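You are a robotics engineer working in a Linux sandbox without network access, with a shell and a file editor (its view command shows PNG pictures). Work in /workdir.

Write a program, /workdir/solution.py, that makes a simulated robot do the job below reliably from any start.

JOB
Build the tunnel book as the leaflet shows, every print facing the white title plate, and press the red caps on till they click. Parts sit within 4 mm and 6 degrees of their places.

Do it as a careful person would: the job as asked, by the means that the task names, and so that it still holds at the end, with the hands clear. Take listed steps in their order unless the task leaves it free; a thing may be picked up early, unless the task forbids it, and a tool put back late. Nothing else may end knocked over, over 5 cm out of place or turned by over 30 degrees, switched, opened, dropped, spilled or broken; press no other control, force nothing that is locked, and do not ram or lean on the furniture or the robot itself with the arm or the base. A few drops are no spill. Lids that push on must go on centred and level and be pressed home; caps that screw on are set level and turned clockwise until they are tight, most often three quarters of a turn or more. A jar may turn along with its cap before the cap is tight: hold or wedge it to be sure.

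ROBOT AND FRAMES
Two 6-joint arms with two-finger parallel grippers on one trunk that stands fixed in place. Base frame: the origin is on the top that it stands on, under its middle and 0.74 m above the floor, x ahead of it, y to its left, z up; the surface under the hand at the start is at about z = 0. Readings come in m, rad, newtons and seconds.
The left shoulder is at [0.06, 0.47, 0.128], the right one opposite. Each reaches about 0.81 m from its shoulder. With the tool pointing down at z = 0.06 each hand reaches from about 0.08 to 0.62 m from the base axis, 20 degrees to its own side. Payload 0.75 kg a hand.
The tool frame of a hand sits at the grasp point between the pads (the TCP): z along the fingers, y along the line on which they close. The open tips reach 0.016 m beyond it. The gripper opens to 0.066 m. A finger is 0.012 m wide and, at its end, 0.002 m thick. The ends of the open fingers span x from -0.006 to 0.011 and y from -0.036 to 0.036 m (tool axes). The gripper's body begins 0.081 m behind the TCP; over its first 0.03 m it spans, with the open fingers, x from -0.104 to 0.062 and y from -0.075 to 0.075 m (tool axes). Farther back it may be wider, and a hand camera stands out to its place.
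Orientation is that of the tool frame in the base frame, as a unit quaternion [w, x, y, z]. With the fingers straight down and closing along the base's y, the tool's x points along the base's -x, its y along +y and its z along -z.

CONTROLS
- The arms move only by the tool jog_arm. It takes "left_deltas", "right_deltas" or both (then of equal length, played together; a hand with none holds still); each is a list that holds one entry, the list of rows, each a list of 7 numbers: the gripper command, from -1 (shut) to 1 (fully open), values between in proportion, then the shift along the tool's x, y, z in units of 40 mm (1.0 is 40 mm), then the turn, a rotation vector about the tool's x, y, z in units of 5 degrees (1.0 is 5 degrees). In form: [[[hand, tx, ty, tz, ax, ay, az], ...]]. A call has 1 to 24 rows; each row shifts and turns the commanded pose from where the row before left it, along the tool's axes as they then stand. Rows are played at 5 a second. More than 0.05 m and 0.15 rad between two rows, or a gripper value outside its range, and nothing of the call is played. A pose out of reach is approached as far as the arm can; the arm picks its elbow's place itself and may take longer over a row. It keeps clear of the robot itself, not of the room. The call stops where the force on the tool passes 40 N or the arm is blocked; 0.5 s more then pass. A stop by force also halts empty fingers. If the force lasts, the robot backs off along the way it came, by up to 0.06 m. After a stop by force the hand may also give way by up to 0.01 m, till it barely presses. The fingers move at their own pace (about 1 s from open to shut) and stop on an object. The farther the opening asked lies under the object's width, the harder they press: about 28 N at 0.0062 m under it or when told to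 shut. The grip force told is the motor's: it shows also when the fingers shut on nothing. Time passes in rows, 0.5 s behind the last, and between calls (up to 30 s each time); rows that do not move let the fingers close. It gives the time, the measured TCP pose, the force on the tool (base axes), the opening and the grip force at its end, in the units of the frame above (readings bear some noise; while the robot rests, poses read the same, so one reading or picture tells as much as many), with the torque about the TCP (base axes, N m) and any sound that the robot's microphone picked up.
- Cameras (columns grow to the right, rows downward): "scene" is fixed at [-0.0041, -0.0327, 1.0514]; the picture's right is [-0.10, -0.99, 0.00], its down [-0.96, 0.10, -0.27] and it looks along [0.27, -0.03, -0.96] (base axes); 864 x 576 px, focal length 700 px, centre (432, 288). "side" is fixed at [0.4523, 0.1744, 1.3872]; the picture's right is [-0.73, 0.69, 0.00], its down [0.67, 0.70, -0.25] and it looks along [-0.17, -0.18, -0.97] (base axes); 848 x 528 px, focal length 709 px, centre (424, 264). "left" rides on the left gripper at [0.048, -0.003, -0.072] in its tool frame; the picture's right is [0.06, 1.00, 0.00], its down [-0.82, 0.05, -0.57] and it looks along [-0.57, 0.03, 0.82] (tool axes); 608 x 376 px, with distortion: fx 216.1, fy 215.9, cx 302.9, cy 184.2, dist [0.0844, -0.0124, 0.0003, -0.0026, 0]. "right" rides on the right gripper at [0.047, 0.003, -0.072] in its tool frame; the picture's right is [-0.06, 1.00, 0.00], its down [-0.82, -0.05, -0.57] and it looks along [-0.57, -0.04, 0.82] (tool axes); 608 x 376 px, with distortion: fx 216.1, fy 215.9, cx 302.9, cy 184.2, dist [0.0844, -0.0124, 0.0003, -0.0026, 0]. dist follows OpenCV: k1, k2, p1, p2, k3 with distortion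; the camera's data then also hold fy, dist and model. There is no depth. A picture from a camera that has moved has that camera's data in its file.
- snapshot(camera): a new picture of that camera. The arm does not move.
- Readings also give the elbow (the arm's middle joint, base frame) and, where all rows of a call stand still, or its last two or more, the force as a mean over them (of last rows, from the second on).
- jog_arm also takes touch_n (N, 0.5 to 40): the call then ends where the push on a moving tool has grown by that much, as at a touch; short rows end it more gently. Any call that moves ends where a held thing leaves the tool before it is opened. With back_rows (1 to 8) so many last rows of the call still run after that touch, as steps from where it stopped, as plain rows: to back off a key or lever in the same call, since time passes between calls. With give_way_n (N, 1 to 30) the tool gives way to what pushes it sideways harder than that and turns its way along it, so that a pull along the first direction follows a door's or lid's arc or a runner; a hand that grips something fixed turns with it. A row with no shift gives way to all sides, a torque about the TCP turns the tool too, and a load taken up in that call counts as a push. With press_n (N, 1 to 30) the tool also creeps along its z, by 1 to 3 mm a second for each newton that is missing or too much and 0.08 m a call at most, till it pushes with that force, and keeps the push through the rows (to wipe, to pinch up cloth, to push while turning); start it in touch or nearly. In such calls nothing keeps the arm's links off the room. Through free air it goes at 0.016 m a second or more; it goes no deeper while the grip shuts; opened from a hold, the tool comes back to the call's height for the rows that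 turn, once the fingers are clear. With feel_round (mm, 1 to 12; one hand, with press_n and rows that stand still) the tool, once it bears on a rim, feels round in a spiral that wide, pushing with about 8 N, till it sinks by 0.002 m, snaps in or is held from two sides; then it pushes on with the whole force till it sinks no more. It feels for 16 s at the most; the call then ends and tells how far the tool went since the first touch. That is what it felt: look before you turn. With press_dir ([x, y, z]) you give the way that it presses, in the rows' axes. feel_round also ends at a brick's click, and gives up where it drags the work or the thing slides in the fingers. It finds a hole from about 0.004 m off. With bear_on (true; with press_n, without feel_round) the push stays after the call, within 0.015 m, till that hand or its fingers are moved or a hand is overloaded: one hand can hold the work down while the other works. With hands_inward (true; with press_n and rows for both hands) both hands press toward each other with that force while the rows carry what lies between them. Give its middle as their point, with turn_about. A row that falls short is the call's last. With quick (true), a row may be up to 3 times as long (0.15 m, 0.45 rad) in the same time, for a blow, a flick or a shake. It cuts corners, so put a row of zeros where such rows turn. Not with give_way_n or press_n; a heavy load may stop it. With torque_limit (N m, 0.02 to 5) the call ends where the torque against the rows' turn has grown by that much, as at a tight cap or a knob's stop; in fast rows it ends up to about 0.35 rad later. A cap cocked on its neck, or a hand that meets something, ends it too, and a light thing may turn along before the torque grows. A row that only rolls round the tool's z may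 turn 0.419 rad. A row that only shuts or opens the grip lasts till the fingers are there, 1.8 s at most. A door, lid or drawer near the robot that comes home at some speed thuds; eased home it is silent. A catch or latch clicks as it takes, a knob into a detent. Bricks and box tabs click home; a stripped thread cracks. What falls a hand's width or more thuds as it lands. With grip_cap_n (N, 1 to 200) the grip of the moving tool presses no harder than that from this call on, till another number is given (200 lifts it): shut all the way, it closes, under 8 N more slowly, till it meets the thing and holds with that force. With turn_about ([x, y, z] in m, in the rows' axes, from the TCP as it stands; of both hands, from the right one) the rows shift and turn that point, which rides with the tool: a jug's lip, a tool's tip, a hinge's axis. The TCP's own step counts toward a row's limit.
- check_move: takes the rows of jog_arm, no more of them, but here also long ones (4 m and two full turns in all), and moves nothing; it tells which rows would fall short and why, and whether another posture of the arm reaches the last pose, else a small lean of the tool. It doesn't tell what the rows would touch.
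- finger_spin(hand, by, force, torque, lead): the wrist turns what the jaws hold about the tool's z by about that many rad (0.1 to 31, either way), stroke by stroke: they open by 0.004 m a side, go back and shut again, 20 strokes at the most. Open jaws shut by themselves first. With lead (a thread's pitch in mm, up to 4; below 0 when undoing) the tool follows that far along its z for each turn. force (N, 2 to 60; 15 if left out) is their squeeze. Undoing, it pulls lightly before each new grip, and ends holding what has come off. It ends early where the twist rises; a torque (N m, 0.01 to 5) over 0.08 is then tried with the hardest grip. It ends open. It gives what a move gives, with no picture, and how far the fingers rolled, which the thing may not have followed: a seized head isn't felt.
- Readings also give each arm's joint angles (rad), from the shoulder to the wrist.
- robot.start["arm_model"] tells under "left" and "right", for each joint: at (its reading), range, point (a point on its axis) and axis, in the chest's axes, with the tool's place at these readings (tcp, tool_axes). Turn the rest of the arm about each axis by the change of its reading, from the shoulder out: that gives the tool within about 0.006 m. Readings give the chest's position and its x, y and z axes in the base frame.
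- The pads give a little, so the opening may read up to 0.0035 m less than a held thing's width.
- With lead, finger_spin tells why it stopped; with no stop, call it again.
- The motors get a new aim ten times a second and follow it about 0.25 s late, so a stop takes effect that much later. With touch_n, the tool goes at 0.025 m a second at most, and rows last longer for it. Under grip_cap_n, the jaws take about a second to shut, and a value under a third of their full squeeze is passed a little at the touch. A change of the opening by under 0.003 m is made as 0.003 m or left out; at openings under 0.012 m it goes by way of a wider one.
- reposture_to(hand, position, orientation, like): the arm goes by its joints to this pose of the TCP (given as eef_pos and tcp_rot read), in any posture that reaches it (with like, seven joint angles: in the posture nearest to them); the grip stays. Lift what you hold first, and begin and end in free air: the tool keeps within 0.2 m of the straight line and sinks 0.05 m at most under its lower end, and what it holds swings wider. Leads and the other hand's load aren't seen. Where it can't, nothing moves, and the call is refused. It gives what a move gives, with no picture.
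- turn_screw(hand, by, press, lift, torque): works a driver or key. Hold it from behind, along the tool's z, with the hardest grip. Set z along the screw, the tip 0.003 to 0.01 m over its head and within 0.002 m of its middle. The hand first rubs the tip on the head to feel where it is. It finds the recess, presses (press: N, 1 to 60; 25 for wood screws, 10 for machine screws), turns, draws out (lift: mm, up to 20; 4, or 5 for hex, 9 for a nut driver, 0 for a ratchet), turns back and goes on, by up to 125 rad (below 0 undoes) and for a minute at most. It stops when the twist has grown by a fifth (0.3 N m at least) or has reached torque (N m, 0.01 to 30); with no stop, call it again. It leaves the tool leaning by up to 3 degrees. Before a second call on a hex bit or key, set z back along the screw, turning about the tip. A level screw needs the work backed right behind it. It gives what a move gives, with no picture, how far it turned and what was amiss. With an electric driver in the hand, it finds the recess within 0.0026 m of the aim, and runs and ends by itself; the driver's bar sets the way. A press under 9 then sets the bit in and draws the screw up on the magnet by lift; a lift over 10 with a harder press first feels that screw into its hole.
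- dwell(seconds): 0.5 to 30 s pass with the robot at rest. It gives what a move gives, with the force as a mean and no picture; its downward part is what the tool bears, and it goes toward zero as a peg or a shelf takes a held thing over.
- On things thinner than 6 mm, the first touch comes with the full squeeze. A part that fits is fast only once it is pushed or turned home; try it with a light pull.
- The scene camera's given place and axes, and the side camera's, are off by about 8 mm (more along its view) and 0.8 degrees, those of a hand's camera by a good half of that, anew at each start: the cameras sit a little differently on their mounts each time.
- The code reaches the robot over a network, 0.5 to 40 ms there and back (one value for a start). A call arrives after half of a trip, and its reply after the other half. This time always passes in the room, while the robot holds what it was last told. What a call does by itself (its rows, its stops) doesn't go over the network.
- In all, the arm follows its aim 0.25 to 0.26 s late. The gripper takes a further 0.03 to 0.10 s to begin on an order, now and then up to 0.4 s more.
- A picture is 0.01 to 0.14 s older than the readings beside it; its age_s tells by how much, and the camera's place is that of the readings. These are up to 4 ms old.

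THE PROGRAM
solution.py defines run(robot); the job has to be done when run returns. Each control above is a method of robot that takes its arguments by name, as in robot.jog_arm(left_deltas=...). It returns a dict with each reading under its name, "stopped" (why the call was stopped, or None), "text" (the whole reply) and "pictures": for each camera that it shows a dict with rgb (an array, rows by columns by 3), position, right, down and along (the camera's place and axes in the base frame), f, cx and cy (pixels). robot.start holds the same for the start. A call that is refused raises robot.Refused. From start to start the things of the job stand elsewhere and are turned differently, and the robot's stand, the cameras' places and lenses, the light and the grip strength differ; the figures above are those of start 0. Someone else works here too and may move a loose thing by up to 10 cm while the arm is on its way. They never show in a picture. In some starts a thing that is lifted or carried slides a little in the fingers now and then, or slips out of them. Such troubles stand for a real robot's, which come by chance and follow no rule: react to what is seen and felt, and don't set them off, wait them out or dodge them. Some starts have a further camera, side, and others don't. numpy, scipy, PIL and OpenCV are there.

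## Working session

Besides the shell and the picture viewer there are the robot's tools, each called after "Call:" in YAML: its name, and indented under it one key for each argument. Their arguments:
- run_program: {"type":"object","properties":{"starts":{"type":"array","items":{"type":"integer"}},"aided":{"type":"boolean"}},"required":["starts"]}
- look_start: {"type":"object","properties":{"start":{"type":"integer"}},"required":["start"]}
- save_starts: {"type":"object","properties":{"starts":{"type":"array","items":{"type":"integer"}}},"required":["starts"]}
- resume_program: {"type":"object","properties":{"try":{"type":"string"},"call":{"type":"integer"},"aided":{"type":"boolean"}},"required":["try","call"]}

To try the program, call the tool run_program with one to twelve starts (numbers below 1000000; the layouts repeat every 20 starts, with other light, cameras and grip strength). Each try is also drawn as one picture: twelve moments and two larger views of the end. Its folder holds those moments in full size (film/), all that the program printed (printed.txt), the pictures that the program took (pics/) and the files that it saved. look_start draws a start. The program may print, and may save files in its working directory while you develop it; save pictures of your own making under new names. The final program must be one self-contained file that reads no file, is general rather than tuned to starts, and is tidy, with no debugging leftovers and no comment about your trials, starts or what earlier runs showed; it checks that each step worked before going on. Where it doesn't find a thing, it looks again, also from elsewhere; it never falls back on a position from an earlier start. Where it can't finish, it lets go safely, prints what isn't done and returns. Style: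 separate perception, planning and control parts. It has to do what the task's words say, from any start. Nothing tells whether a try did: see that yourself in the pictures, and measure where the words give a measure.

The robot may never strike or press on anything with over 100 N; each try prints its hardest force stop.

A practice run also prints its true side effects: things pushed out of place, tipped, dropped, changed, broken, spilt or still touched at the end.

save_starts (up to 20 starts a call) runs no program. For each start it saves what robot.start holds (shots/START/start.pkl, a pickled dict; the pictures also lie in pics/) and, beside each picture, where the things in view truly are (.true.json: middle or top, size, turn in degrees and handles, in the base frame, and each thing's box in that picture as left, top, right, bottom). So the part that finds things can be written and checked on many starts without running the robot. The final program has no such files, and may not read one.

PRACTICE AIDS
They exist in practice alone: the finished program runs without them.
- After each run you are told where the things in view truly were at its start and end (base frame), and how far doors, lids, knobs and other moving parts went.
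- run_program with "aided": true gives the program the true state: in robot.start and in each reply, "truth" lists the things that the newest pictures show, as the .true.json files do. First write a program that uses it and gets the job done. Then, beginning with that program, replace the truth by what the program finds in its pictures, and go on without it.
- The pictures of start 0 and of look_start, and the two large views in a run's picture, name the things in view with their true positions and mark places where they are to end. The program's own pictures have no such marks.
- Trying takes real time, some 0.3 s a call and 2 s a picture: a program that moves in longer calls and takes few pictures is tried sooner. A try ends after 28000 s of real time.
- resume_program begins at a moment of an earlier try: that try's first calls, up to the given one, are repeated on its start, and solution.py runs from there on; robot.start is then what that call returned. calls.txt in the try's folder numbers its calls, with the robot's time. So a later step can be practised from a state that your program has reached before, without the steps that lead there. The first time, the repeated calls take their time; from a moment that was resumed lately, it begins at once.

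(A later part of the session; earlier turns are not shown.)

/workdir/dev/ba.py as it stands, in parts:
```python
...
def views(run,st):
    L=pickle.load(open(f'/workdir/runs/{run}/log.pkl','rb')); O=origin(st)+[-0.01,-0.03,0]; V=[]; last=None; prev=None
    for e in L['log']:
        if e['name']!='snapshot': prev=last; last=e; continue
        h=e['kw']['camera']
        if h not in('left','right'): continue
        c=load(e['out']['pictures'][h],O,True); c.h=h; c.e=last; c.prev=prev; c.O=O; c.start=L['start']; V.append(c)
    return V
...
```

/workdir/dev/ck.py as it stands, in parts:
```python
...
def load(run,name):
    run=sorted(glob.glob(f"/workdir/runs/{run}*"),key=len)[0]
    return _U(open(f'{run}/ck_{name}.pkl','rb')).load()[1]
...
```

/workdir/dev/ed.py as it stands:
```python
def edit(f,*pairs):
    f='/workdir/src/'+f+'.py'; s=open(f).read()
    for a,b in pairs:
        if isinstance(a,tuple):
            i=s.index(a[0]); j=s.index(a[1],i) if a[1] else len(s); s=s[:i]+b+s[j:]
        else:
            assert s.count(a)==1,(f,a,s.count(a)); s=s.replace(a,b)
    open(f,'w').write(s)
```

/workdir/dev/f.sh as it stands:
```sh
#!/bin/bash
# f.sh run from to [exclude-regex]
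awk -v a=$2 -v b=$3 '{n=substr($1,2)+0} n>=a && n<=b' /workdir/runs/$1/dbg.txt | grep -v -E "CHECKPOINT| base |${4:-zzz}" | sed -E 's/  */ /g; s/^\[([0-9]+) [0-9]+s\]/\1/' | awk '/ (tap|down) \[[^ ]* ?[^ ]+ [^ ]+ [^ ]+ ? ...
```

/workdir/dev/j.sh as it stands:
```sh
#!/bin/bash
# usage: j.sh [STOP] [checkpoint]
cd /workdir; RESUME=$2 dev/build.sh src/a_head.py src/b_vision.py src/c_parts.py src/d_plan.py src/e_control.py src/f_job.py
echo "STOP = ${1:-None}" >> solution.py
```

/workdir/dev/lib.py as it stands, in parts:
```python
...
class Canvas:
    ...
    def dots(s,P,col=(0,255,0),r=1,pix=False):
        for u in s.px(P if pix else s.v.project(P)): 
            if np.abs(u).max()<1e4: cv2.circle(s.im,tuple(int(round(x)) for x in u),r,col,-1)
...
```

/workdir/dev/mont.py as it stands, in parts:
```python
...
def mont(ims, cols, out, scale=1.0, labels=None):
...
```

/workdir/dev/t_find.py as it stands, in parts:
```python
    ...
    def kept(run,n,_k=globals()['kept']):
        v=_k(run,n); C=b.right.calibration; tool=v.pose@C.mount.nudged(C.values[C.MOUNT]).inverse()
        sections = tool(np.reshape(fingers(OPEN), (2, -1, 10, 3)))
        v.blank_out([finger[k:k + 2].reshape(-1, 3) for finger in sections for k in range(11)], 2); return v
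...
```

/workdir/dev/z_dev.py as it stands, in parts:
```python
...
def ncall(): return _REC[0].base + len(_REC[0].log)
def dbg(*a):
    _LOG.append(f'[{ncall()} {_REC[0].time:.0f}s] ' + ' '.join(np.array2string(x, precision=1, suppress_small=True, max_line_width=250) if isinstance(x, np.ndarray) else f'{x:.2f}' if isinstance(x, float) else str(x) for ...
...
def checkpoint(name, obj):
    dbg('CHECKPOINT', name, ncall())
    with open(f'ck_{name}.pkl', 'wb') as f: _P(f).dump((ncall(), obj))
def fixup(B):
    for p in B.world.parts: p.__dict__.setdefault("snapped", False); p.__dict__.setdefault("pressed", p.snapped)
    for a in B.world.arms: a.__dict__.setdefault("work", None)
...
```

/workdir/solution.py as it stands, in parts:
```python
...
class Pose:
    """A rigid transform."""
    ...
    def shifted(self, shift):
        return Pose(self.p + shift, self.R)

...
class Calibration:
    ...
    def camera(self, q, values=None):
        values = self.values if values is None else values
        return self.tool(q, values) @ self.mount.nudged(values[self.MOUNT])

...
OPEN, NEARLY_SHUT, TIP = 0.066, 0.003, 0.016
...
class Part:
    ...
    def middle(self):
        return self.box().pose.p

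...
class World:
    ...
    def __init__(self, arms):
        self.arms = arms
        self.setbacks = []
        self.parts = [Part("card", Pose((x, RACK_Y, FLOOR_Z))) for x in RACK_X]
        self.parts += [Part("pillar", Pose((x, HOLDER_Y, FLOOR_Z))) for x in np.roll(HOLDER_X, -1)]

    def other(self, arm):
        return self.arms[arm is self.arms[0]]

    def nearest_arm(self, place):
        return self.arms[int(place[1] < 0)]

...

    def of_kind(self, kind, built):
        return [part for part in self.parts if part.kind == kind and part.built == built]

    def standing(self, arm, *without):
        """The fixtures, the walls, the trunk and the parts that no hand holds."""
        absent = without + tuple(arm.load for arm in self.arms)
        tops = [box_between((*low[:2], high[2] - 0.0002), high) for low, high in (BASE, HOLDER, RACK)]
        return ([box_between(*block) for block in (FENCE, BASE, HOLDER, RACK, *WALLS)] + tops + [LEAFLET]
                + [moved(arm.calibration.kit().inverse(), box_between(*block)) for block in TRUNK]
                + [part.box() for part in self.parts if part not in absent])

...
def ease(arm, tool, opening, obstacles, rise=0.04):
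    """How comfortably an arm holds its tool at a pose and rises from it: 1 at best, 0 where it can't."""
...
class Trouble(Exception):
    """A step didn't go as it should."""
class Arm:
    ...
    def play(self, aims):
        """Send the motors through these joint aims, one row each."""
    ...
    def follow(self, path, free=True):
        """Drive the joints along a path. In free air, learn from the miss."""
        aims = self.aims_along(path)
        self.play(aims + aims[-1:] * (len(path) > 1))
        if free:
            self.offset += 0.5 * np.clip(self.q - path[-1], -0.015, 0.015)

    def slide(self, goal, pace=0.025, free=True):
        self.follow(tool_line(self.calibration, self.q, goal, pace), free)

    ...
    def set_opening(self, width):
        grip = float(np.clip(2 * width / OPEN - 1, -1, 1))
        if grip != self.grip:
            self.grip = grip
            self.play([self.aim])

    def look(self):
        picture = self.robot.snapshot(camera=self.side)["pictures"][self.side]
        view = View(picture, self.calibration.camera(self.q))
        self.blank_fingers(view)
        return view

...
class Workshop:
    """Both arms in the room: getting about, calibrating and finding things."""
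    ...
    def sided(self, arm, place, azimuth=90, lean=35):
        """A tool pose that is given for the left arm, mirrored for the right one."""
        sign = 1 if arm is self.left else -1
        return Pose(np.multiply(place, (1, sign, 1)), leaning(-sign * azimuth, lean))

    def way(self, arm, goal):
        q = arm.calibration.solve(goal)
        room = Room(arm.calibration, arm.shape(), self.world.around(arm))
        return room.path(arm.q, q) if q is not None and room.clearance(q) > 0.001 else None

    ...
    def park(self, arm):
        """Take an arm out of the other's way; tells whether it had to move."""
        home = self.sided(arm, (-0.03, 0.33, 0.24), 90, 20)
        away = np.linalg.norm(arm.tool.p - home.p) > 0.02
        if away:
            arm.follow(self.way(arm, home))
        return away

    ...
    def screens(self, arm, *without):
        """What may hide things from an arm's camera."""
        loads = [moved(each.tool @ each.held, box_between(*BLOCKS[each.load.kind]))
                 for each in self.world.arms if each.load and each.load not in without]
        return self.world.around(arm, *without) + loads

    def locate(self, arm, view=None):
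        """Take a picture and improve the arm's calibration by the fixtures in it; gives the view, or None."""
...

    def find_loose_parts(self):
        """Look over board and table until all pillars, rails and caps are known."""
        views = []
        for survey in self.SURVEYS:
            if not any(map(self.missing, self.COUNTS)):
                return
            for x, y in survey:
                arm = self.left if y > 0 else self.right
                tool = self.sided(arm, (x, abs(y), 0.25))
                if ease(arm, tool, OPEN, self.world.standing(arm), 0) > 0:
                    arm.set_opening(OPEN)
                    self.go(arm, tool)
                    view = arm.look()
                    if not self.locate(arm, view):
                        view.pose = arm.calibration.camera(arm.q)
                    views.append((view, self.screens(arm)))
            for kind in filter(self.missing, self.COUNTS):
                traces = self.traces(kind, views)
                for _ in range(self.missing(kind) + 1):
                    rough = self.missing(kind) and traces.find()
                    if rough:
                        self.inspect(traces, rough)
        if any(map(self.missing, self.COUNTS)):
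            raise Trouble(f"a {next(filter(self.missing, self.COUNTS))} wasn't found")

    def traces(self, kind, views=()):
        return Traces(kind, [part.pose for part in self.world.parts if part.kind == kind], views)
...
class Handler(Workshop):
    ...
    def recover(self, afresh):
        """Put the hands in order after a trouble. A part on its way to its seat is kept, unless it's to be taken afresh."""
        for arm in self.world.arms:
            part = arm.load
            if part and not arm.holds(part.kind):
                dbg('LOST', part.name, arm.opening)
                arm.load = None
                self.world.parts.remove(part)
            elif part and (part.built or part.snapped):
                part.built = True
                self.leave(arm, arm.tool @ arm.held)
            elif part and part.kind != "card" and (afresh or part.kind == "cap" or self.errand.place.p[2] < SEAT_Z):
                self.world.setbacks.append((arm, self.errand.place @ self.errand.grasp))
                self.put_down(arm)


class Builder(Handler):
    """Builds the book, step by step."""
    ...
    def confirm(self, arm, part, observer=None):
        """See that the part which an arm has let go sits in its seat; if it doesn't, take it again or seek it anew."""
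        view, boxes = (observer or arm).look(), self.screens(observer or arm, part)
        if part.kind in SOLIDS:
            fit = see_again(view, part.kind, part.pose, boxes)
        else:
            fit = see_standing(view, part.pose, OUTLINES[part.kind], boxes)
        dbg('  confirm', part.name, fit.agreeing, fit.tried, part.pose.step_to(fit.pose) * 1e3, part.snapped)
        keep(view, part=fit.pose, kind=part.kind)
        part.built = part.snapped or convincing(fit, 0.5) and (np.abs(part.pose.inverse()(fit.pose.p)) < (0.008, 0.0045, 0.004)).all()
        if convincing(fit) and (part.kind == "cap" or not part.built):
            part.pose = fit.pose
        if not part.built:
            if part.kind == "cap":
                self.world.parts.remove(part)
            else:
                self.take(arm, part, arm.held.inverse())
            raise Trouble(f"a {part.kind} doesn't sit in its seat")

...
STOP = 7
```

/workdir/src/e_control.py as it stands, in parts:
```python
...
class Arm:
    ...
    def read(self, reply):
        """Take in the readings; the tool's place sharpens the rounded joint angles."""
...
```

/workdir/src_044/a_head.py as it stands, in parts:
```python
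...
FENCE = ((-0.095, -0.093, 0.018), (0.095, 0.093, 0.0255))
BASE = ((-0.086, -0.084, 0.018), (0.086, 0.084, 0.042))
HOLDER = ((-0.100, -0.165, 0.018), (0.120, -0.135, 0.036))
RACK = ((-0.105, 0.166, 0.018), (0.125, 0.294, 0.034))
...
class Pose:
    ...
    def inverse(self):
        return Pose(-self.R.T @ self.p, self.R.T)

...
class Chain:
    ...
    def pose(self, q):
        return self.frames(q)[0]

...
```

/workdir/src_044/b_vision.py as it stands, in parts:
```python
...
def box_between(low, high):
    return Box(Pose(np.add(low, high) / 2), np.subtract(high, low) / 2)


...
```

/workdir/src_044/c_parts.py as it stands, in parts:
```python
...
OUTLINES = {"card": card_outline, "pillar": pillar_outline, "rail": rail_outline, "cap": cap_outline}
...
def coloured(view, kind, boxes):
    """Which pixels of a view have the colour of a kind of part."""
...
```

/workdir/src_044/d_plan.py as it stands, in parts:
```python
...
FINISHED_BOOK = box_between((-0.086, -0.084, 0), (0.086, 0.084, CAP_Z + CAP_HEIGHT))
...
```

View /workdir/v/a.png

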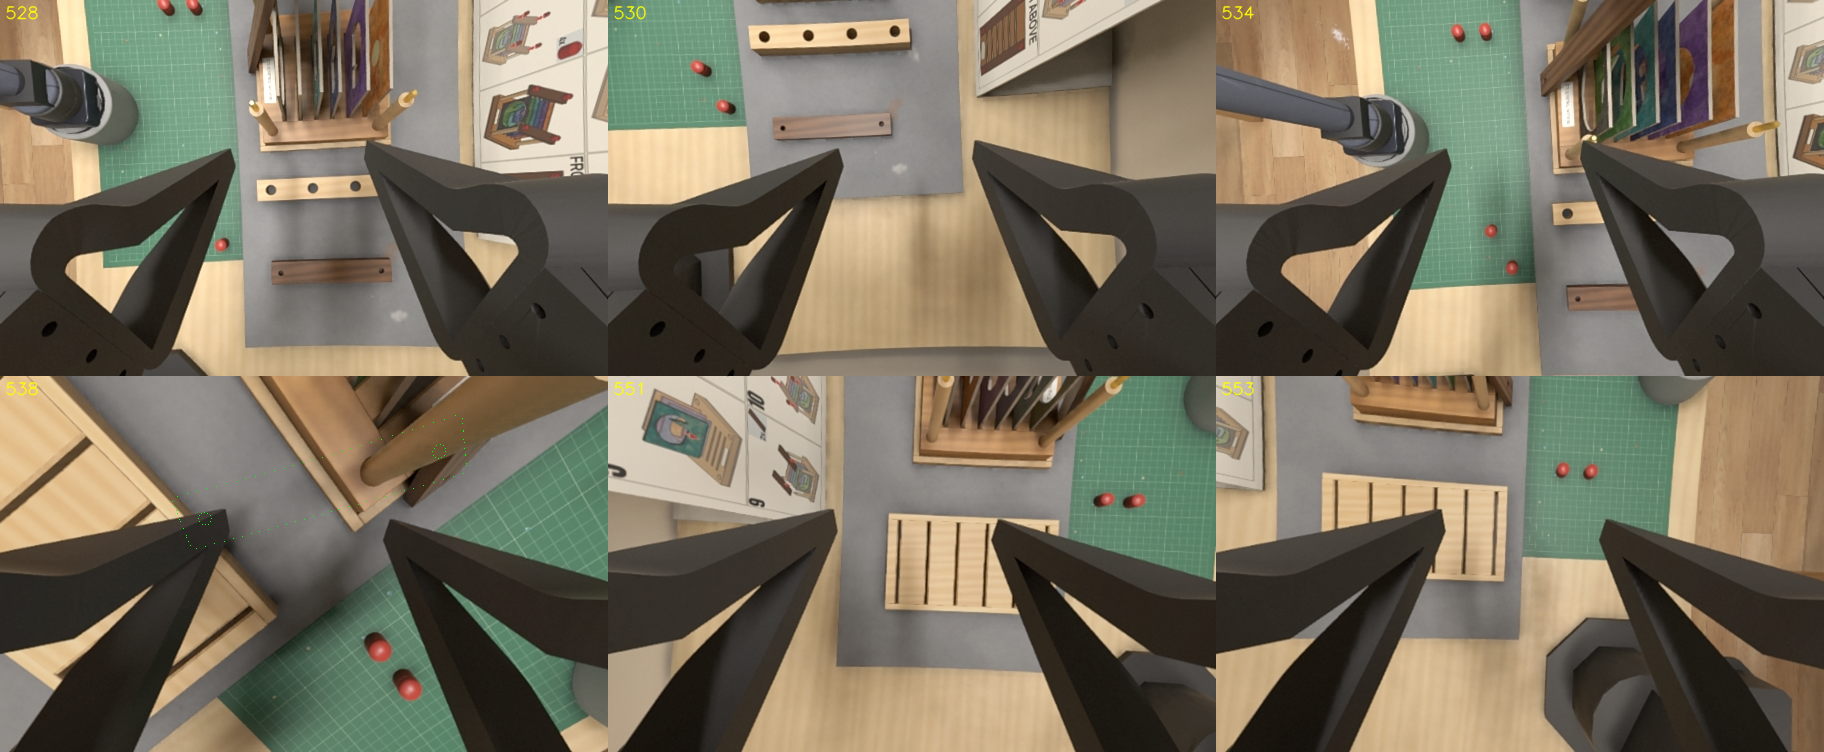

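```bash
cd /workdir && cat >> dev/ck.py <<'E'
def masks(run,lo,hi,kind='rail',ck=None,cols=3,scale=1.0):
    run=sorted(glob.glob(f"/workdir/runs/{run}*"),key=len)[0].split('/')[-1]
    ns=[n for n in pickle.load(open(f'/workdir/runs/{run}/views.pkl','rb')) if lo<=n<=hi]; ims=[]
    boxes=[box_between(*b) for b in (FENCE,BASE,HOLDER,RACK)]+[FINISHED_BOOK]
    for n in ns:
        v=kept(run,n); m=coloured(v,kind,boxes); c=Canvas(v,1.0,None,0.8)
        e=cv2.morphologyEx(m,cv2.MORPH_GRADIENT,np.ones((2,2),np.uint8))>0; c.im[e]=(255,0,255)
        if 'part' in v.more:
            P=v.more['part']; c.dots(P(OUTLINES[v.more['kind']](P.inverse()(v.pose.p)).points),r=1)
        ims.append(c.im)
    mont(ims,cols,'/workdir/v/a.png',scale,ns)
E
python3 - <<'E'
exec(open('/workdir/dev/ck.py').read())
masks('042_start45',519,538)
E
```

```text
(no output)
```

View /workdir/v/a.png

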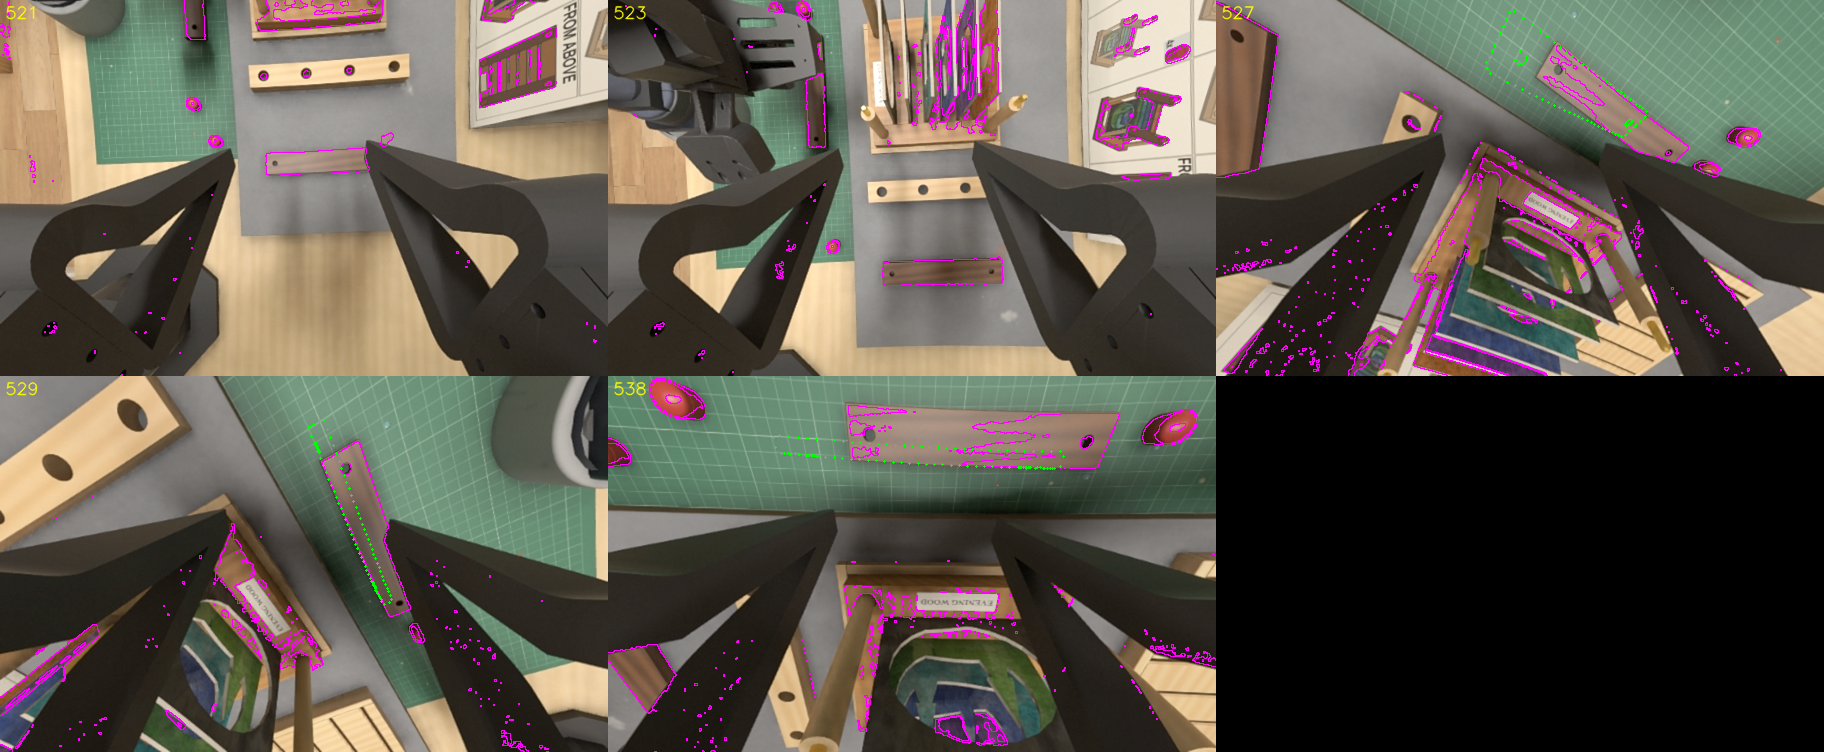

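```bash
cd /workdir && python3 - <<'E'
exec(open('/workdir/dev/ed.py').read())
edit('f_job',(("    def find_loose_parts(self):","            for kind in filter(self.missing"),'''    def survey(self, stops):
        """Look down from those stops that their arms can reach; gives the views, each with what may hide things in it."""
        views = []
        for arm, x, y in stops:
            tool = Pose((x, y, 0.25), self.sided(arm, Z).R)
            if ease(arm, tool, OPEN, self.world.standing(arm), 0) > 0:
                self.park(self.world.other(arm))
                arm.set_opening(OPEN)
                self.go(arm, tool)
                view = arm.look()
                if not self.locate(arm, view):
                    view.pose = arm.calibration.camera(arm.q)
                views.append((view, self.screens(arm)))
        return views

    def find_loose_parts(self):
        """Look over board and table until all pillars, rails and caps are known, and first where one was lost."""
        views, rounds = [], [[(self.world.nearest_arm(stop), *stop) for stop in stops] for stops in self.SURVEYS]
        for x, y, _ in self.world.losses:
            rounds.insert(0, [(arm, x + ahead, y + back) for arm, back in ((self.left, 0.05), (self.right, -0.05))
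                              for ahead in (0.09, 0, -0.09)])
        for stops in rounds:
            if not any(map(self.missing, self.COUNTS)):
                break
            views += self.survey(stops)
            checkpoint(f'v{ncall()}', (self, views))
'''),
("""            raise Trouble(f"a {next(filter(self.missing, self.COUNTS))} wasn't found")
""","""            raise Trouble(f"a {next(filter(self.missing, self.COUNTS))} wasn't found")
        self.world.losses = []
"""),
("""                arm.load = None
                self.world.parts.remove(part)
""","""                arm.load, part.pose = None, arm.tool @ arm.held
                self.world.lose(part)
"""),
("""            if part.kind == "cap":
                self.world.parts.remove(part)
""","""            if part.kind == "cap":
                self.world.lose(part)
"""))
edit('d_plan',("""        self.setbacks = []
""","""        self.setbacks, self.losses = [], []
"""),
("""    def of_kind(self""","""    def lose(self, part):
        \"\"\"Forget a part, but for the place near which it has to be sought.\"\"\"
        self.parts.remove(part)
        self.losses.append(part.middle())

    def of_kind(self"""))
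E
cat > dev/x_drop.py <<'E'

# ---- test only: let the load go at chosen shares of its way to the seat
_go = Workshop.go
def go(self, arm, goal):
    if DROPS and arm.load and arm.load.kind == DROP_KIND and abs(goal.p[0]) < 0.13 and abs(goal.p[1]) < 0.13 and goal.p[2] > 0.08:
        path = self.way(arm, goal)
        if path:
            share = DROPS.pop(0); far = [np.linalg.norm((arm.calibration.tool(q).p - goal.p)[:2]) for q in path]
            k = len(path) - 1 if share >= 1 else next(k for k, d in enumerate(far) if d <= (1 - share) * far[0])
            arm.follow(path[:k + 1])
            if share > 1: arm.slide(goal.shifted(-0.013 * Z))
            dbg('DROP', share, arm.tool.p * 1e3)
            arm.set_opening(arm.opening + 0.006); arm.set_opening(0); arm.play([arm.aim] * 3)
            dbg('FELL', [(t['centre'], t.get('tilt'), t.get('yaw')) for t in _REC[0].log[-1]['out'].get('truth', []) if DROP_KIND in t['name']])
            raise Trouble('test drop')
    _go(self, arm, goal)
Workshop.go = go
E
sed -i 's/^def fixup(B):/def fixup(B):\n    B.world.__dict__.setdefault("losses", [])/' dev/z_dev.py
cat > dev/d.sh <<'E'
#!/bin/bash
# d.sh STOP checkpoint kind "[shares]" [attempts]
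cd /workdir; dev/j.sh $1 $2; cat dev/x_drop.py >> solution.py; echo "DROP_KIND, DROPS = '$3', $4; Builder.ATTEMPTS = len(DROPS) + ${5:-2}" >> solution.py
E
chmod +x dev/d.sh; dev/d.sh 18 runs/042_start54/ck_17.pkl rail "[1.0, 0.85, 0.7, 0.55, 0.4, 0.25]"; grep -E "CHECKPOINT 1[78] " runs/042_start54/dbg.txt runs/042_start62/dbg.txt
```

```text
runs/042_start54/dbg.txt:[484 738s] CHECKPOINT 17 484
runs/042_start54/dbg.txt:[515 782s] CHECKPOINT 18 515
runs/042_start62/dbg.txt:[480 685s] CHECKPOINT 17 480
runs/042_start62/dbg.txt:[534 762s] CHECKPOINT 18 534
```

Call:
resume_program:
  try: "042_start54"
  call: 484
  aided: true

```text
start 54: the program ran to its end; ended at 1332 s after 357 calls; force stops 0; side effects: none; picture: runs/045_start54/film.png
truly, at the start (base frame, m): black scene card middle [0.275, 0.25, 0.071], turned -90.0 degrees; green scene card middle [0.395, 0.25, 0.071], turned -90.0 degrees; teal scene card middle [0.195, 0.25, 0.071], turned -90.0 degrees; blue scene card middle [0.315, 0.25, 0.071], turned -90.0 degrees; purple scene card middle [0.235, 0.25, 0.071], turned -90.0 degrees; orange scene card middle [0.355, 0.25, 0.071], turned -90.0 degrees; pillar middle [0.205, -0.13, 0.08], turned 90.0 degrees; pillar middle [0.265, -0.13, 0.08], turned 90.0 degrees; pillar middle [0.325, -0.13, 0.08], turned 90.0 degrees; pillar middle [0.385, -0.13, 0.08], turned 90.0 degrees; top rail middle [0.387, -0.226, 0.023], turned -93.0 degrees; top rail middle [0.288, -0.37, 0.02], turned -43.0 degrees; red end cap middle [0.223, -0.222, 0.027], turned -98.0 degrees; red end cap middle [0.103, -0.151, 0.009], turned 180.0 degrees; red end cap middle [0.468, -0.108, 0.027], turned 111.0 degrees; red end cap middle [0.415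, -0.087, 0.027], turned 159.0 degrees
truly, at the end (base frame, m): black scene card middle [0.23, 0.02, 0.077], turned -90.0 degrees; green scene card middle [0.252, 0.02, 0.077], turned -90.0 degrees; teal scene card middle [0.274, 0.021, 0.077], turned -90.0 degrees; blue scene card middle [0.296, 0.02, 0.077], turned -90.0 degrees; purple scene card middle [0.32, 0.02, 0.077], turned -90.0 degrees; orange scene card middle [0.342, 0.02, 0.077], turned -90.0 degrees; pillar middle [0.213, -0.047, 0.086], turned 89.0 degrees; pillar middle [0.358, 0.088, 0.086], turned 151.0 degrees; pillar middle [0.214, 0.089, 0.086], turned -127.0 degrees; pillar middle [0.357, -0.048, 0.086], turned 136.0 degrees; top rail middle [0.387, -0.226, 0.023], turned -93.0 degrees; top rail middle [0.256, 0.151, 0.023], turned 91.0 degrees; red end cap middle [0.223, -0.222, 0.027], turned -98.0 degrees; red end cap middle [0.103, -0.151, 0.009], turned 180.0 degrees; red end cap middle [0.061, -0.173, 0.009], turned 51.0 degrees; red end cap middle [0.059, -0.133, 0.009], turned -101.0 degrees
Stopped: no rail can be brought to its seat. Not done: rail 1, rail 2, cap 1, cap 2, cap 3, cap 4, clearing the hands
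```

```bash
cd /workdir && dev/f.sh $(ls runs | tail -1) 0 9999 "settled| go |allot|locate| pin |STEP|in hand|gripped|before|LOST"; dev/d.sh 19 runs/042_start62/ck_18.pkl rail "[0.5, 0.7, 0.8, 0.9, 1.0, 1.1]"
```

```text
507 DROP 1.00 [ 0.3 70.9 182.9]
510 FELL [([0.387, -0.226, 0.023], 0, -93.0), ([0.285, 0.088, 0.135], 0, 90.0)]
510 TROUBLE test drop
527 inspect rail [ -0.5 67.8 131.2] -> [ -0.1 67.5 130.5] [ 0. -0. 1.] 96 106
550 DROP 0.85 [ 3.4 69. 179.1]
553 FELL [([0.387, -0.226, 0.023], 0, -93.0), ([0.285, 0.089, 0.135], 0, 90.0)]
553 TROUBLE test drop
569 inspect rail [ 0. 68.8 126.3] -> [ -2.5 70.2 126.1] [-0. 0. 1.] 77 98
592 DROP 0.70 [ 5.4 69. 180.6]
595 FELL [([0.387, -0.226, 0.023], 0, -93.0), ([0.285, 0.089, 0.135], 0, 90.0)]
595 TROUBLE test drop
611 inspect rail [ -0.3 69.6 130. ] -> [ 0.1 68.8 130.3] [ 0. -0. 1.] 96 106
638 DROP 0.55 [ 3.3 68.5 182. ]
641 FELL [([0.387, -0.226, 0.023], 0, -93.0), ([0.285, 0.089, 0.135], 0, 90.0)]
641 TROUBLE test drop
657 inspect rail [ 1.4 71.4 123.5] -> [ -3.4 70.5 125.5] [-0. -0. 1.] 72 100
680 DROP 0.40 [ 4.7 68.5 179.1]
683 FELL [([0.387, -0.226, 0.023], 0, -93.0), ([0.285, 0.088, 0.135], 0, 90.0)]
683 TROUBLE test drop
699 inspect rail [ -0. 74.9 126.9] -> [ -2.6 69.2 127.2] [-0. 0. 1.] 77 100
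722 DROP 0.25 [ 6.7 69.8 179.3]
725 FELL [([0.387, -0.226, 0.023], 0, -93.0), ([0.289, 0.164, 0.023], 0, 92.0)]
725 TROUBLE test drop
741 inspect rail [ 4.1 144.2 18.8] -> [ 4.3 144. 18.1] [-0. 0. 1.] 106 106
741 pull left rail [ 4.3 144. 43.1] [-26. -15. 0.]
752 inspect rail [-13.9 133.5 18.1] -> [ -9.1 141.2 17.9] [-0. 0.1 1. ] 62 106
752 inspect rail [ 4.7 141.9 22. ] -> [ 1.5 141.8 18.2] [-0. 0. 1.] 94 106
752 pull left rail [ 1.5 141.8 43.2] [-26. -15. 0.]
761 inspect rail [-16.7 131.3 18.2] -> [ -6.8 137.1 17.5] [-0. -0. 1.] 79 106
761 shift left rail [ -6.8 137.1 17.5] [-185. 38.2 0.5] [0. 0. 1.] 0.37
781 put rail 99 106 [-1.7 1. -0. -1.2 -0.6 1. ]
781 pull left rail [ -7.5 139. 42.7] [-26. -15. 0.]
792 inspect rail [-25.6 128.5 17.7] -> [-17.4 130.8 18.3] [-0. -0. 1.] 95 106
792 TROUBLE no rail can be brought to its seat
792 pull left rail [-17.4 130.8 43.3] [-30. 0. 0.]
801 inspect rail [-38.4 130.8 18.3] -> [-39.9 129.9 17. ] [-0. 0. 1.] 66 106
801 inspect rail [-19.9 132.6 19.9] -> [-20.2 130.7 18.2] [-0. -0. 1.] 96 106
801 pull left rail [-20.3 130.9 43.7] [-30. 0. 0.]
810 inspect rail [-41.2 130.7 18.2] -> [-39.9 129.8 17.1] [-0. 0. 1.] 65 106
810 inspect rail [-39.9 132.3 20.1] -> [-39.8 129.9 17.2] [-0. 0. 1.] 66 106
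812 inspect rail [-41.9 131.9 18.6] -> [-39.3 131.3 15.4] [0. 0.3 1. ] 68 106
812 pull left rail [-39.2 132.9 40.9] [-30. 0. 0.]
822 inspect rail [-60.3 131.3 15.4] -> [-59.6 129.1 16.6] [-0. 0. 1.] 58 104
822 inspect rail [-26.7 114.1 19.3] -> [-23. 113.5 18.6] [-0. 0. 1.] 21 55
827 inspect rail [-20.4 128.6 24.7] -> [-25. 131.7 18. ] [-0. -0. 1.] 62 64
827 pull left rail [-25.1 132. 43.5] [-30. 0. 0.]
836 inspect rail [-46. 131.7 18. ] -> [-40.3 129.8 17. ] [-0. 0. 1.] 72 105
836 TROUBLE no rail can be brought to its seat
```

Call:
resume_program:
  try: "042_start62"
  call: 534
  aided: true

```text
start 62: the program ran to its end; ended at 1053 s after 136 calls; force stops 0; side effects: none; picture: runs/046_start62/film.png
truly, at the start (base frame, m): black scene card middle [0.325, 0.15, 0.071], turned -90.0 degrees; green scene card middle [0.445, 0.15, 0.071], turned -90.0 degrees; teal scene card middle [0.245, 0.15, 0.071], turned -90.0 degrees; blue scene card middle [0.365, 0.15, 0.071], turned -90.0 degrees; purple scene card middle [0.285, 0.15, 0.071], turned -90.0 degrees; orange scene card middle [0.405, 0.15, 0.071], turned -90.0 degrees; pillar middle [0.255, -0.23, 0.08], turned 90.0 degrees; pillar middle [0.315, -0.23, 0.08], turned 90.0 degrees; pillar middle [0.375, -0.23, 0.08], turned 90.0 degrees; pillar middle [0.435, -0.23, 0.08], turned 90.0 degrees; top rail middle [0.335, -0.352, 0.023], turned -90.0 degrees; top rail middle [0.431, -0.44, 0.023], turned 92.0 degrees; red end cap middle [0.16, -0.287, 0.009], turned -162.0 degrees; red end cap middle [0.206, -0.324, 0.027], turned 175.0 degrees; red end cap middle [0.478, -0.213, 0.027], turned -116.0 degrees; red end cap middle [0.512, -0.277, 0.027], turned -179.0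 degrees
truly, at the end (base frame, m): black scene card middle [0.28, -0.079, 0.077], turned -90.0 degrees; green scene card middle [0.301, -0.079, 0.077], turned -90.0 degrees; teal scene card middle [0.326, -0.08, 0.077], turned -90.0 degrees; blue scene card middle [0.345, -0.08, 0.077], turned -90.0 degrees; purple scene card middle [0.37, -0.079, 0.077], turned -90.0 degrees; orange scene card middle [0.392, -0.08, 0.077], turned -90.0 degrees; pillar middle [0.262, -0.147, 0.086], turned 133.0 degrees; pillar middle [0.407, -0.011, 0.086], turned 15.0 degrees; pillar middle [0.263, -0.011, 0.086], turned 88.0 degrees; pillar middle [0.409, -0.15, 0.086], turned 148.0 degrees; top rail middle [0.354, -0.178, 0.089], turned 151.0 degrees; top rail middle [0.334, -0.011, 0.135], turned 90.0 degrees; red end cap middle [0.111, -0.132, 0.009], turned -142.0 degrees; red end cap middle [0.206, -0.324, 0.027], turned 175.0 degrees; red end cap middle [0.149, -0.133, 0.009], turned 145.0 degrees; red end cap middle [0.512, -0.277, 0.027], turned -179.0 degrees
Stopped: no rail can be brought to its seat. Not done: rail 2, cap 1, cap 2, cap 3, cap 4, clearing the hands
```

```bash
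cd /workdir && dev/f.sh $(ls runs | tail -1) 0 9999 "settled| go |allot|locate| pin |STEP|in hand|gripped|before|LOST"
```

```text
554 DROP 0.50 [ 21.3 -158. 186.4]
557 FELL [([0.353, -0.237, 0.041], 0, -91.0), ([0.334, -0.011, 0.135], 0, 90.0)]
557 TROUBLE test drop
566 inspect rail [ 18.5 -157.7 34.7] -> [ 18.3 -155.9 36.3] [-0. -0. 1.] 100 106
585 DROP 0.70 [ 8.5 -94.3 215.4]
588 FELL [([0.349, -0.171, 0.097], 42, 142.0), ([0.334, -0.011, 0.135], 0, 90.0)]
588 TROUBLE test drop
603 inspect rail [ 11.4 -89.1 93. ] -> [ 21.4 -90.4 43.7] [-0. 0. 1.] 37 82
605 inspect rail [ 10.8 -86.3 86.9] -> [ 18.2 -84.2 88.8] [-0.5 -0.6 0.7] 46 100
612 inspect rail [ 13.3 -88.3 94.8] -> [ 13.7 -90.1 88.9] [ 0. -0.9 0.5] 40 66
615 inspect rail [ 13.3 -88.3 94.8] -> [ 21.9 -90.5 42.9] [-0. -0. 1.] 33 70
618 inspect rail [41.5 63.8 44.7] -> [36.1 58. 41.8] [-0. 0. 1.] 7 17
620 inspect rail [41.5 65.4 43.4] -> [34.8 62.9 44.7] [-0.6 0.7 0.4] 21 54
629 inspect rail [ 16.7 -88.3 93.7] -> [ 15.4 -88.7 93.1] [-0.4 -0.5 0.7] 60 67
629 shift right rail [ 15.4 -88.7 93.1] [-185. 109.6 0.5] [0. 0. 1.] 1.00
644 DROP 0.80 [ 7.7 -97.9 145.9]
647 FELL [([0.354, -0.178, 0.089], 41, 151.0), ([0.334, -0.011, 0.135], 0, 90.0)]
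647 TROUBLE test drop
661 inspect rail [ 16.9 -92.4 90.1] -> [ 20.7 -95.7 91.8] [-0.5 -0.6 0.6] 51 100
663 inspect rail [ 20.7 -89.2 81.3] -> [ 24.3 -100.7 18.3] [-0. 0. 1.] 11 25
667 inspect rail [16.6 20.2 57.9] -> [12.3 32.4 49.3] [ 1. -0. 0.] 53 64
667 TROUBLE no rail can be brought to its seat
667 TROUBLE no rail can be brought to its seat
667 TROUBLE no rail can be brought to its seat
667 TROUBLE no rail can be brought to its seat
667 TROUBLE no rail can be brought to its seat
```

```bash
cd /workdir && ls && wc -l src/*.py && ls dev && cat dev/j.sh && cat src/a_head.py
```

```text
dev
pics
runs
shots
solution.py
src
src_037
src_039
src_040
src_044
start0
v
   180 src/a_head.py
   435 src/b_vision.py
   351 src/c_parts.py
   466 src/d_plan.py
   233 src/e_control.py
   658 src/f_job.py
  2323 total
D.pkl
G.pkl
b.sh
ba.py
build.sh
c9.sh
cam.py
capset.py
ck.py
d.sh
ed.py
f.sh
j.sh
kin.py
last.sh
lib.py
lib0.py
mont.py
sum.sh
t1.py
t_arm.py
t_arm2.py
t_b.py
t_ba.py
t_cap.py
t_cap2.py
t_cap3.py
t_card.py
t_cardfit.py
t_cardstat.py
t_edge.py
t_find.py
t_fing.py
t_fr.py
t_fr2.py
t_fr3.py
t_fr4.py
t_fr5.py
t_hand.py
t_kp.py
t_lag.py
t_low.py
t_mask.py
t_overlap.py
t_pil.py
t_pilstat.py
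t_pin.py
t_plan.py
t_push.py
t_push2.py
t_q.py
t_rail.py
t_ramp.py
t_s.py
t_search.py
t_slide.py
t_slide2.py
t_slide3.py
t_snap.py
t_wall.py
t_way.py
t_x.py
x1.py
x2.py
x3.py
x4.py
x5.py
x6.py
x7.py
x8.py
x9.py
x_drop.py
xc.py
xw.py
z_dev.py
#!/bin/bash
# usage: j.sh [STOP] [checkpoint]
cd /workdir; RESUME=$2 dev/build.sh src/a_head.py src/b_vision.py src/c_parts.py src/d_plan.py src/e_control.py src/f_job.py
echo "STOP = ${1:-None}" >> solution.py
"""Builds the tunnel book: six cards, four pillars, two rails and four caps.

All work is done in the kit frame: its origin lies on the table under the middle of the
slotted base, x points from the title plate to the back, y to the left and z up. Each arm
calibrates its joints and its hand camera against the kit and is steered in that frame.

Parts: geometry, perception, planning, control, and the job itself.
"""
import re
from collections import namedtuple
from functools import partial

import cv2
import numpy as np
from scipy.optimize import linear_sum_assignment
from scipy.spatial.transform import Rotation

# ======================================================================================
# Geometry: the kit's dimensions (m), rigid transforms and the arm's chain
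# ======================================================================================

TABLE = ((-1.0, -1.0, -0.1), (1.0, 1.0, 0.0))
BOARD = ((-0.130, -0.380, 0.0), (0.190, 0.380, 0.018))
FENCE = ((-0.095, -0.093, 0.018), (0.095, 0.093, 0.0255))
BASE = ((-0.086, -0.084, 0.018), (0.086, 0.084, 0.042))
HOLDER = ((-0.100, -0.165, 0.018), (0.120, -0.135, 0.036))
RACK = ((-0.105, 0.166, 0.018), (0.125, 0.294, 0.034))
PLATE = ((-0.081, -0.030), (-0.065, 0.030))
FLOOR_Z, SEAT_Z, BASE_Z = BOARD[1][2], 0.024, BASE[1][2]
SLOT_X = 0.055 - 0.022 * np.arange(6)
SLOT_HALF, SLOT_CHAMFER = (0.002, 0.0556), 0.0014
HOLES = [(0.072, 0.068), (-0.072, 0.068), (0.072, -0.068), (-0.072, -0.068)]
HOLE_RADIUS = 0.00705
RACK_X, RACK_Y = -0.09 + 0.04 * np.arange(6), 0.230
HOLDER_X, HOLDER_Y = -0.08 + 0.06 * np.arange(4), -0.150

CARD_HALF, CARD_HEIGHT = (0.0015, 0.055), 0.105
PILLAR_RADIUS, PILLAR_HEIGHT, PIN_RADIUS, PIN_TIP_RADIUS, PIN_TOP = 0.007, 0.106, 0.003, 0.0018, 0.123
RAIL_HALF, RAIL_HEIGHT, RAIL_HOLE_X, RAIL_HOLE_RADIUS = (0.086, 0.0158), 0.009, 0.072, 0.0037
CAP_RADIUS, CAP_WALL, CAP_HEIGHT, CAP_BORE = 0.0089, 0.0112, 0.017, 0.0033
RAIL_Z = SEAT_Z + PILLAR_HEIGHT
CAP_Z = RAIL_Z + RAIL_HEIGHT

# Each part's own frame has its origin under its middle, and its axes as they lie in the finished book.
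BLOCKS = {"card": ((-CARD_HALF[0], -CARD_HALF[1], 0), (*CARD_HALF, CARD_HEIGHT)),
          "pillar": ((-PILLAR_RADIUS, -PILLAR_RADIUS, 0), (PILLAR_RADIUS, PILLAR_RADIUS, PIN_TOP)),
          "rail": ((-RAIL_HALF[0], -RAIL_HALF[1], 0), (*RAIL_HALF, RAIL_HEIGHT)),
          "cap": ((-CAP_RADIUS, -CAP_RADIUS, 0), (CAP_RADIUS, CAP_RADIUS, CAP_HEIGHT))}

# The cards in the leaflet's order, from the back slot to the title plate; colours are relative to the board's grey.
PRINTS = {"orange": (1.70, 0.94, 0.38), "purple": (0.70, 0.47, 0.84), "blue": (0.60, 0.73, 1.20),
          "teal": (0.45, 0.88, 0.80), "green": (0.65, 0.95, 0.50), "black": (0.45, 0.40, 0.34)}

X, Y, Z = np.eye(3)


def unit(v):
    v = np.asarray(v, float)
    return v / np.maximum(np.linalg.norm(v, axis=-1, keepdims=True), 1e-12)


def turn(vector):
    """Rotation matrix of a rotation vector."""
    return cv2.Rodrigues(np.asarray(vector, float))[0]


def turn_vector(matrix):
    sine = np.array([matrix[2, 1] - matrix[1, 2], matrix[0, 2] - matrix[2, 0], matrix[1, 0] - matrix[0, 1]]) / 2
    cosine = (np.trace(matrix) - 1) / 2
    if cosine < -0.99:
        return Rotation.from_matrix(matrix).as_rotvec()
    return sine / np.sinc(np.arctan2(np.sqrt(sine @ sine), cosine) / np.pi)


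def nearest_rotation(matrix):
    u, _, vt = np.linalg.svd(matrix)
    return u @ vt


class Pose:
    """A rigid transform."""

    def __init__(self, p=(0, 0, 0), R=np.eye(3)):
        self.p, self.R = np.array(p, float), np.array(R, float)

    def __matmul__(self, other):
        return Pose(self.p + self.R @ other.p, self.R @ other.R)

    def __call__(self, points):
        return np.asarray(points, float) @ self.R.T + self.p

    def inverse(self):
        return Pose(-self.R.T @ self.p, self.R.T)

    def shifted(self, shift):
        return Pose(self.p + shift, self.R)

    def nudged(self, step):
        """Shifted by step[:3] and turned about its own origin by step[3:], in outer axes."""
        return Pose(self.p + step[:3], turn(step[3:]) @ self.R)

    def step_to(self, other):
        return np.r_[other.p - self.p, turn_vector(other.R @ self.R.T)]


def leaning(azimuth, lean):
    """Tool axes with the fingers leaning towards an azimuth, the camera on that side (degrees)."""
    return turn(Z * np.radians(azimuth)) @ turn(-Y * np.radians(lean)) @ np.diag([1.0, -1.0, -1.0])


def heading(azimuth):
    return np.array([np.cos(np.radians(azimuth)), np.sin(np.radians(azimuth)), 0.0])


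def level_under(points):
    """The height of the table, the board or a fixture under points."""
    points = np.asarray(points, float)[..., :2]
    return np.max([high[2] * ((points > low[:2]) & (points < high[:2])).all(-1) for low, high in (BOARD, BASE, HOLDER, RACK)], 0)


class Chain:
    """The arm as its motors tell it, in the robot's base frame."""

    USED = [0, 1, 3, 4, 5, 6]

    def __init__(self, start, side):
        model = start["arm_model"][side]
        chest = Pose(start["chest position"], nearest_rotation(np.array(start["chest axes"]).T))
        self.zero = np.array(model["at"])[self.USED]
        self.low, self.high = np.array(model["range"])[self.USED].T
        self.points = chest(np.array(model["point"])[self.USED])
        self.axes = unit(np.array(model["axis"])[self.USED] @ chest.R.T)
        self.tool = chest @ Pose(model["tcp"], nearest_rotation(np.array(model["tool_axes"]).T))

    def frames(self, q):
        """The tool's pose, and a point and the axis of each joint."""
        R, t = np.eye(3), np.zeros(3)
        points, axes = np.empty((6, 3)), np.empty((6, 3))
        for j in range(6):
            points[j], axes[j] = R @ self.points[j] + t, R @ self.axes[j]
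            R = R @ turn(self.axes[j] * (q[j] - self.zero[j]))
            t = points[j] - R @ self.points[j]
        return Pose(t, R) @ self.tool, points, axes

    def pose(self, q):
        return self.frames(q)[0]

    def jacobian(self, q):
        tool, points, axes = self.frames(q)
        return tool, np.vstack([np.cross(axes, tool.p - points).T, axes.T])

    def usual_posture(self, target):
        """A first guess for a target: elbow up and wrist bent down."""
        q = np.array([self.zero[0], 0.2, 1.3, 0.0, 1.2, 0.0])
        now, wanted = (point - self.points[0] for point in (self.points[4], target((0, 0, -0.2))))
        q[0] += np.arctan2(np.cross(now, wanted) @ self.axes[0], now[:2] @ wanted[:2])
        roll = self.pose(q).R.T @ target.R
        q[5] = np.arctan2(roll[1, 0] - roll[0, 1], roll[0, 0] + roll[1, 1]) * np.sign(self.axes[5] @ self.tool.R[:, 2])
        return q

    def leeway(self, q):
        """How far a posture is from a straight wrist and from the ends of all joints but the roll."""
        return min(np.minimum(q - self.low, self.high - q)[:5].min() - 0.04, q[4] - 0.15)

    def allows(self, q):
        """Whether a posture keeps away from the joints' ends, a straight wrist and a stretched elbow."""
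        return self.leeway(q) > 0 and self.low[5] + 0.04 < q[5] < self.high[5] - 0.04 and q[2] > 0.3

    def solve(self, target, seed):
        """Joint angles near the seed that reach the target, or None."""
        q = np.array(seed, float)
        for _ in range(25):
            tool, jacobian = self.jacobian(q)
            miss = tool.step_to(target)
            if np.abs(miss).max() < 1e-6:
                q[5] = (q[5] + np.pi) % (2 * np.pi) - np.pi
                return q
            step = jacobian.T @ np.linalg.solve(jacobian @ jacobian.T + 1e-5 * np.eye(6), miss)
            q += step * min(1.0, 0.35 / np.abs(step).max())
        return None
```

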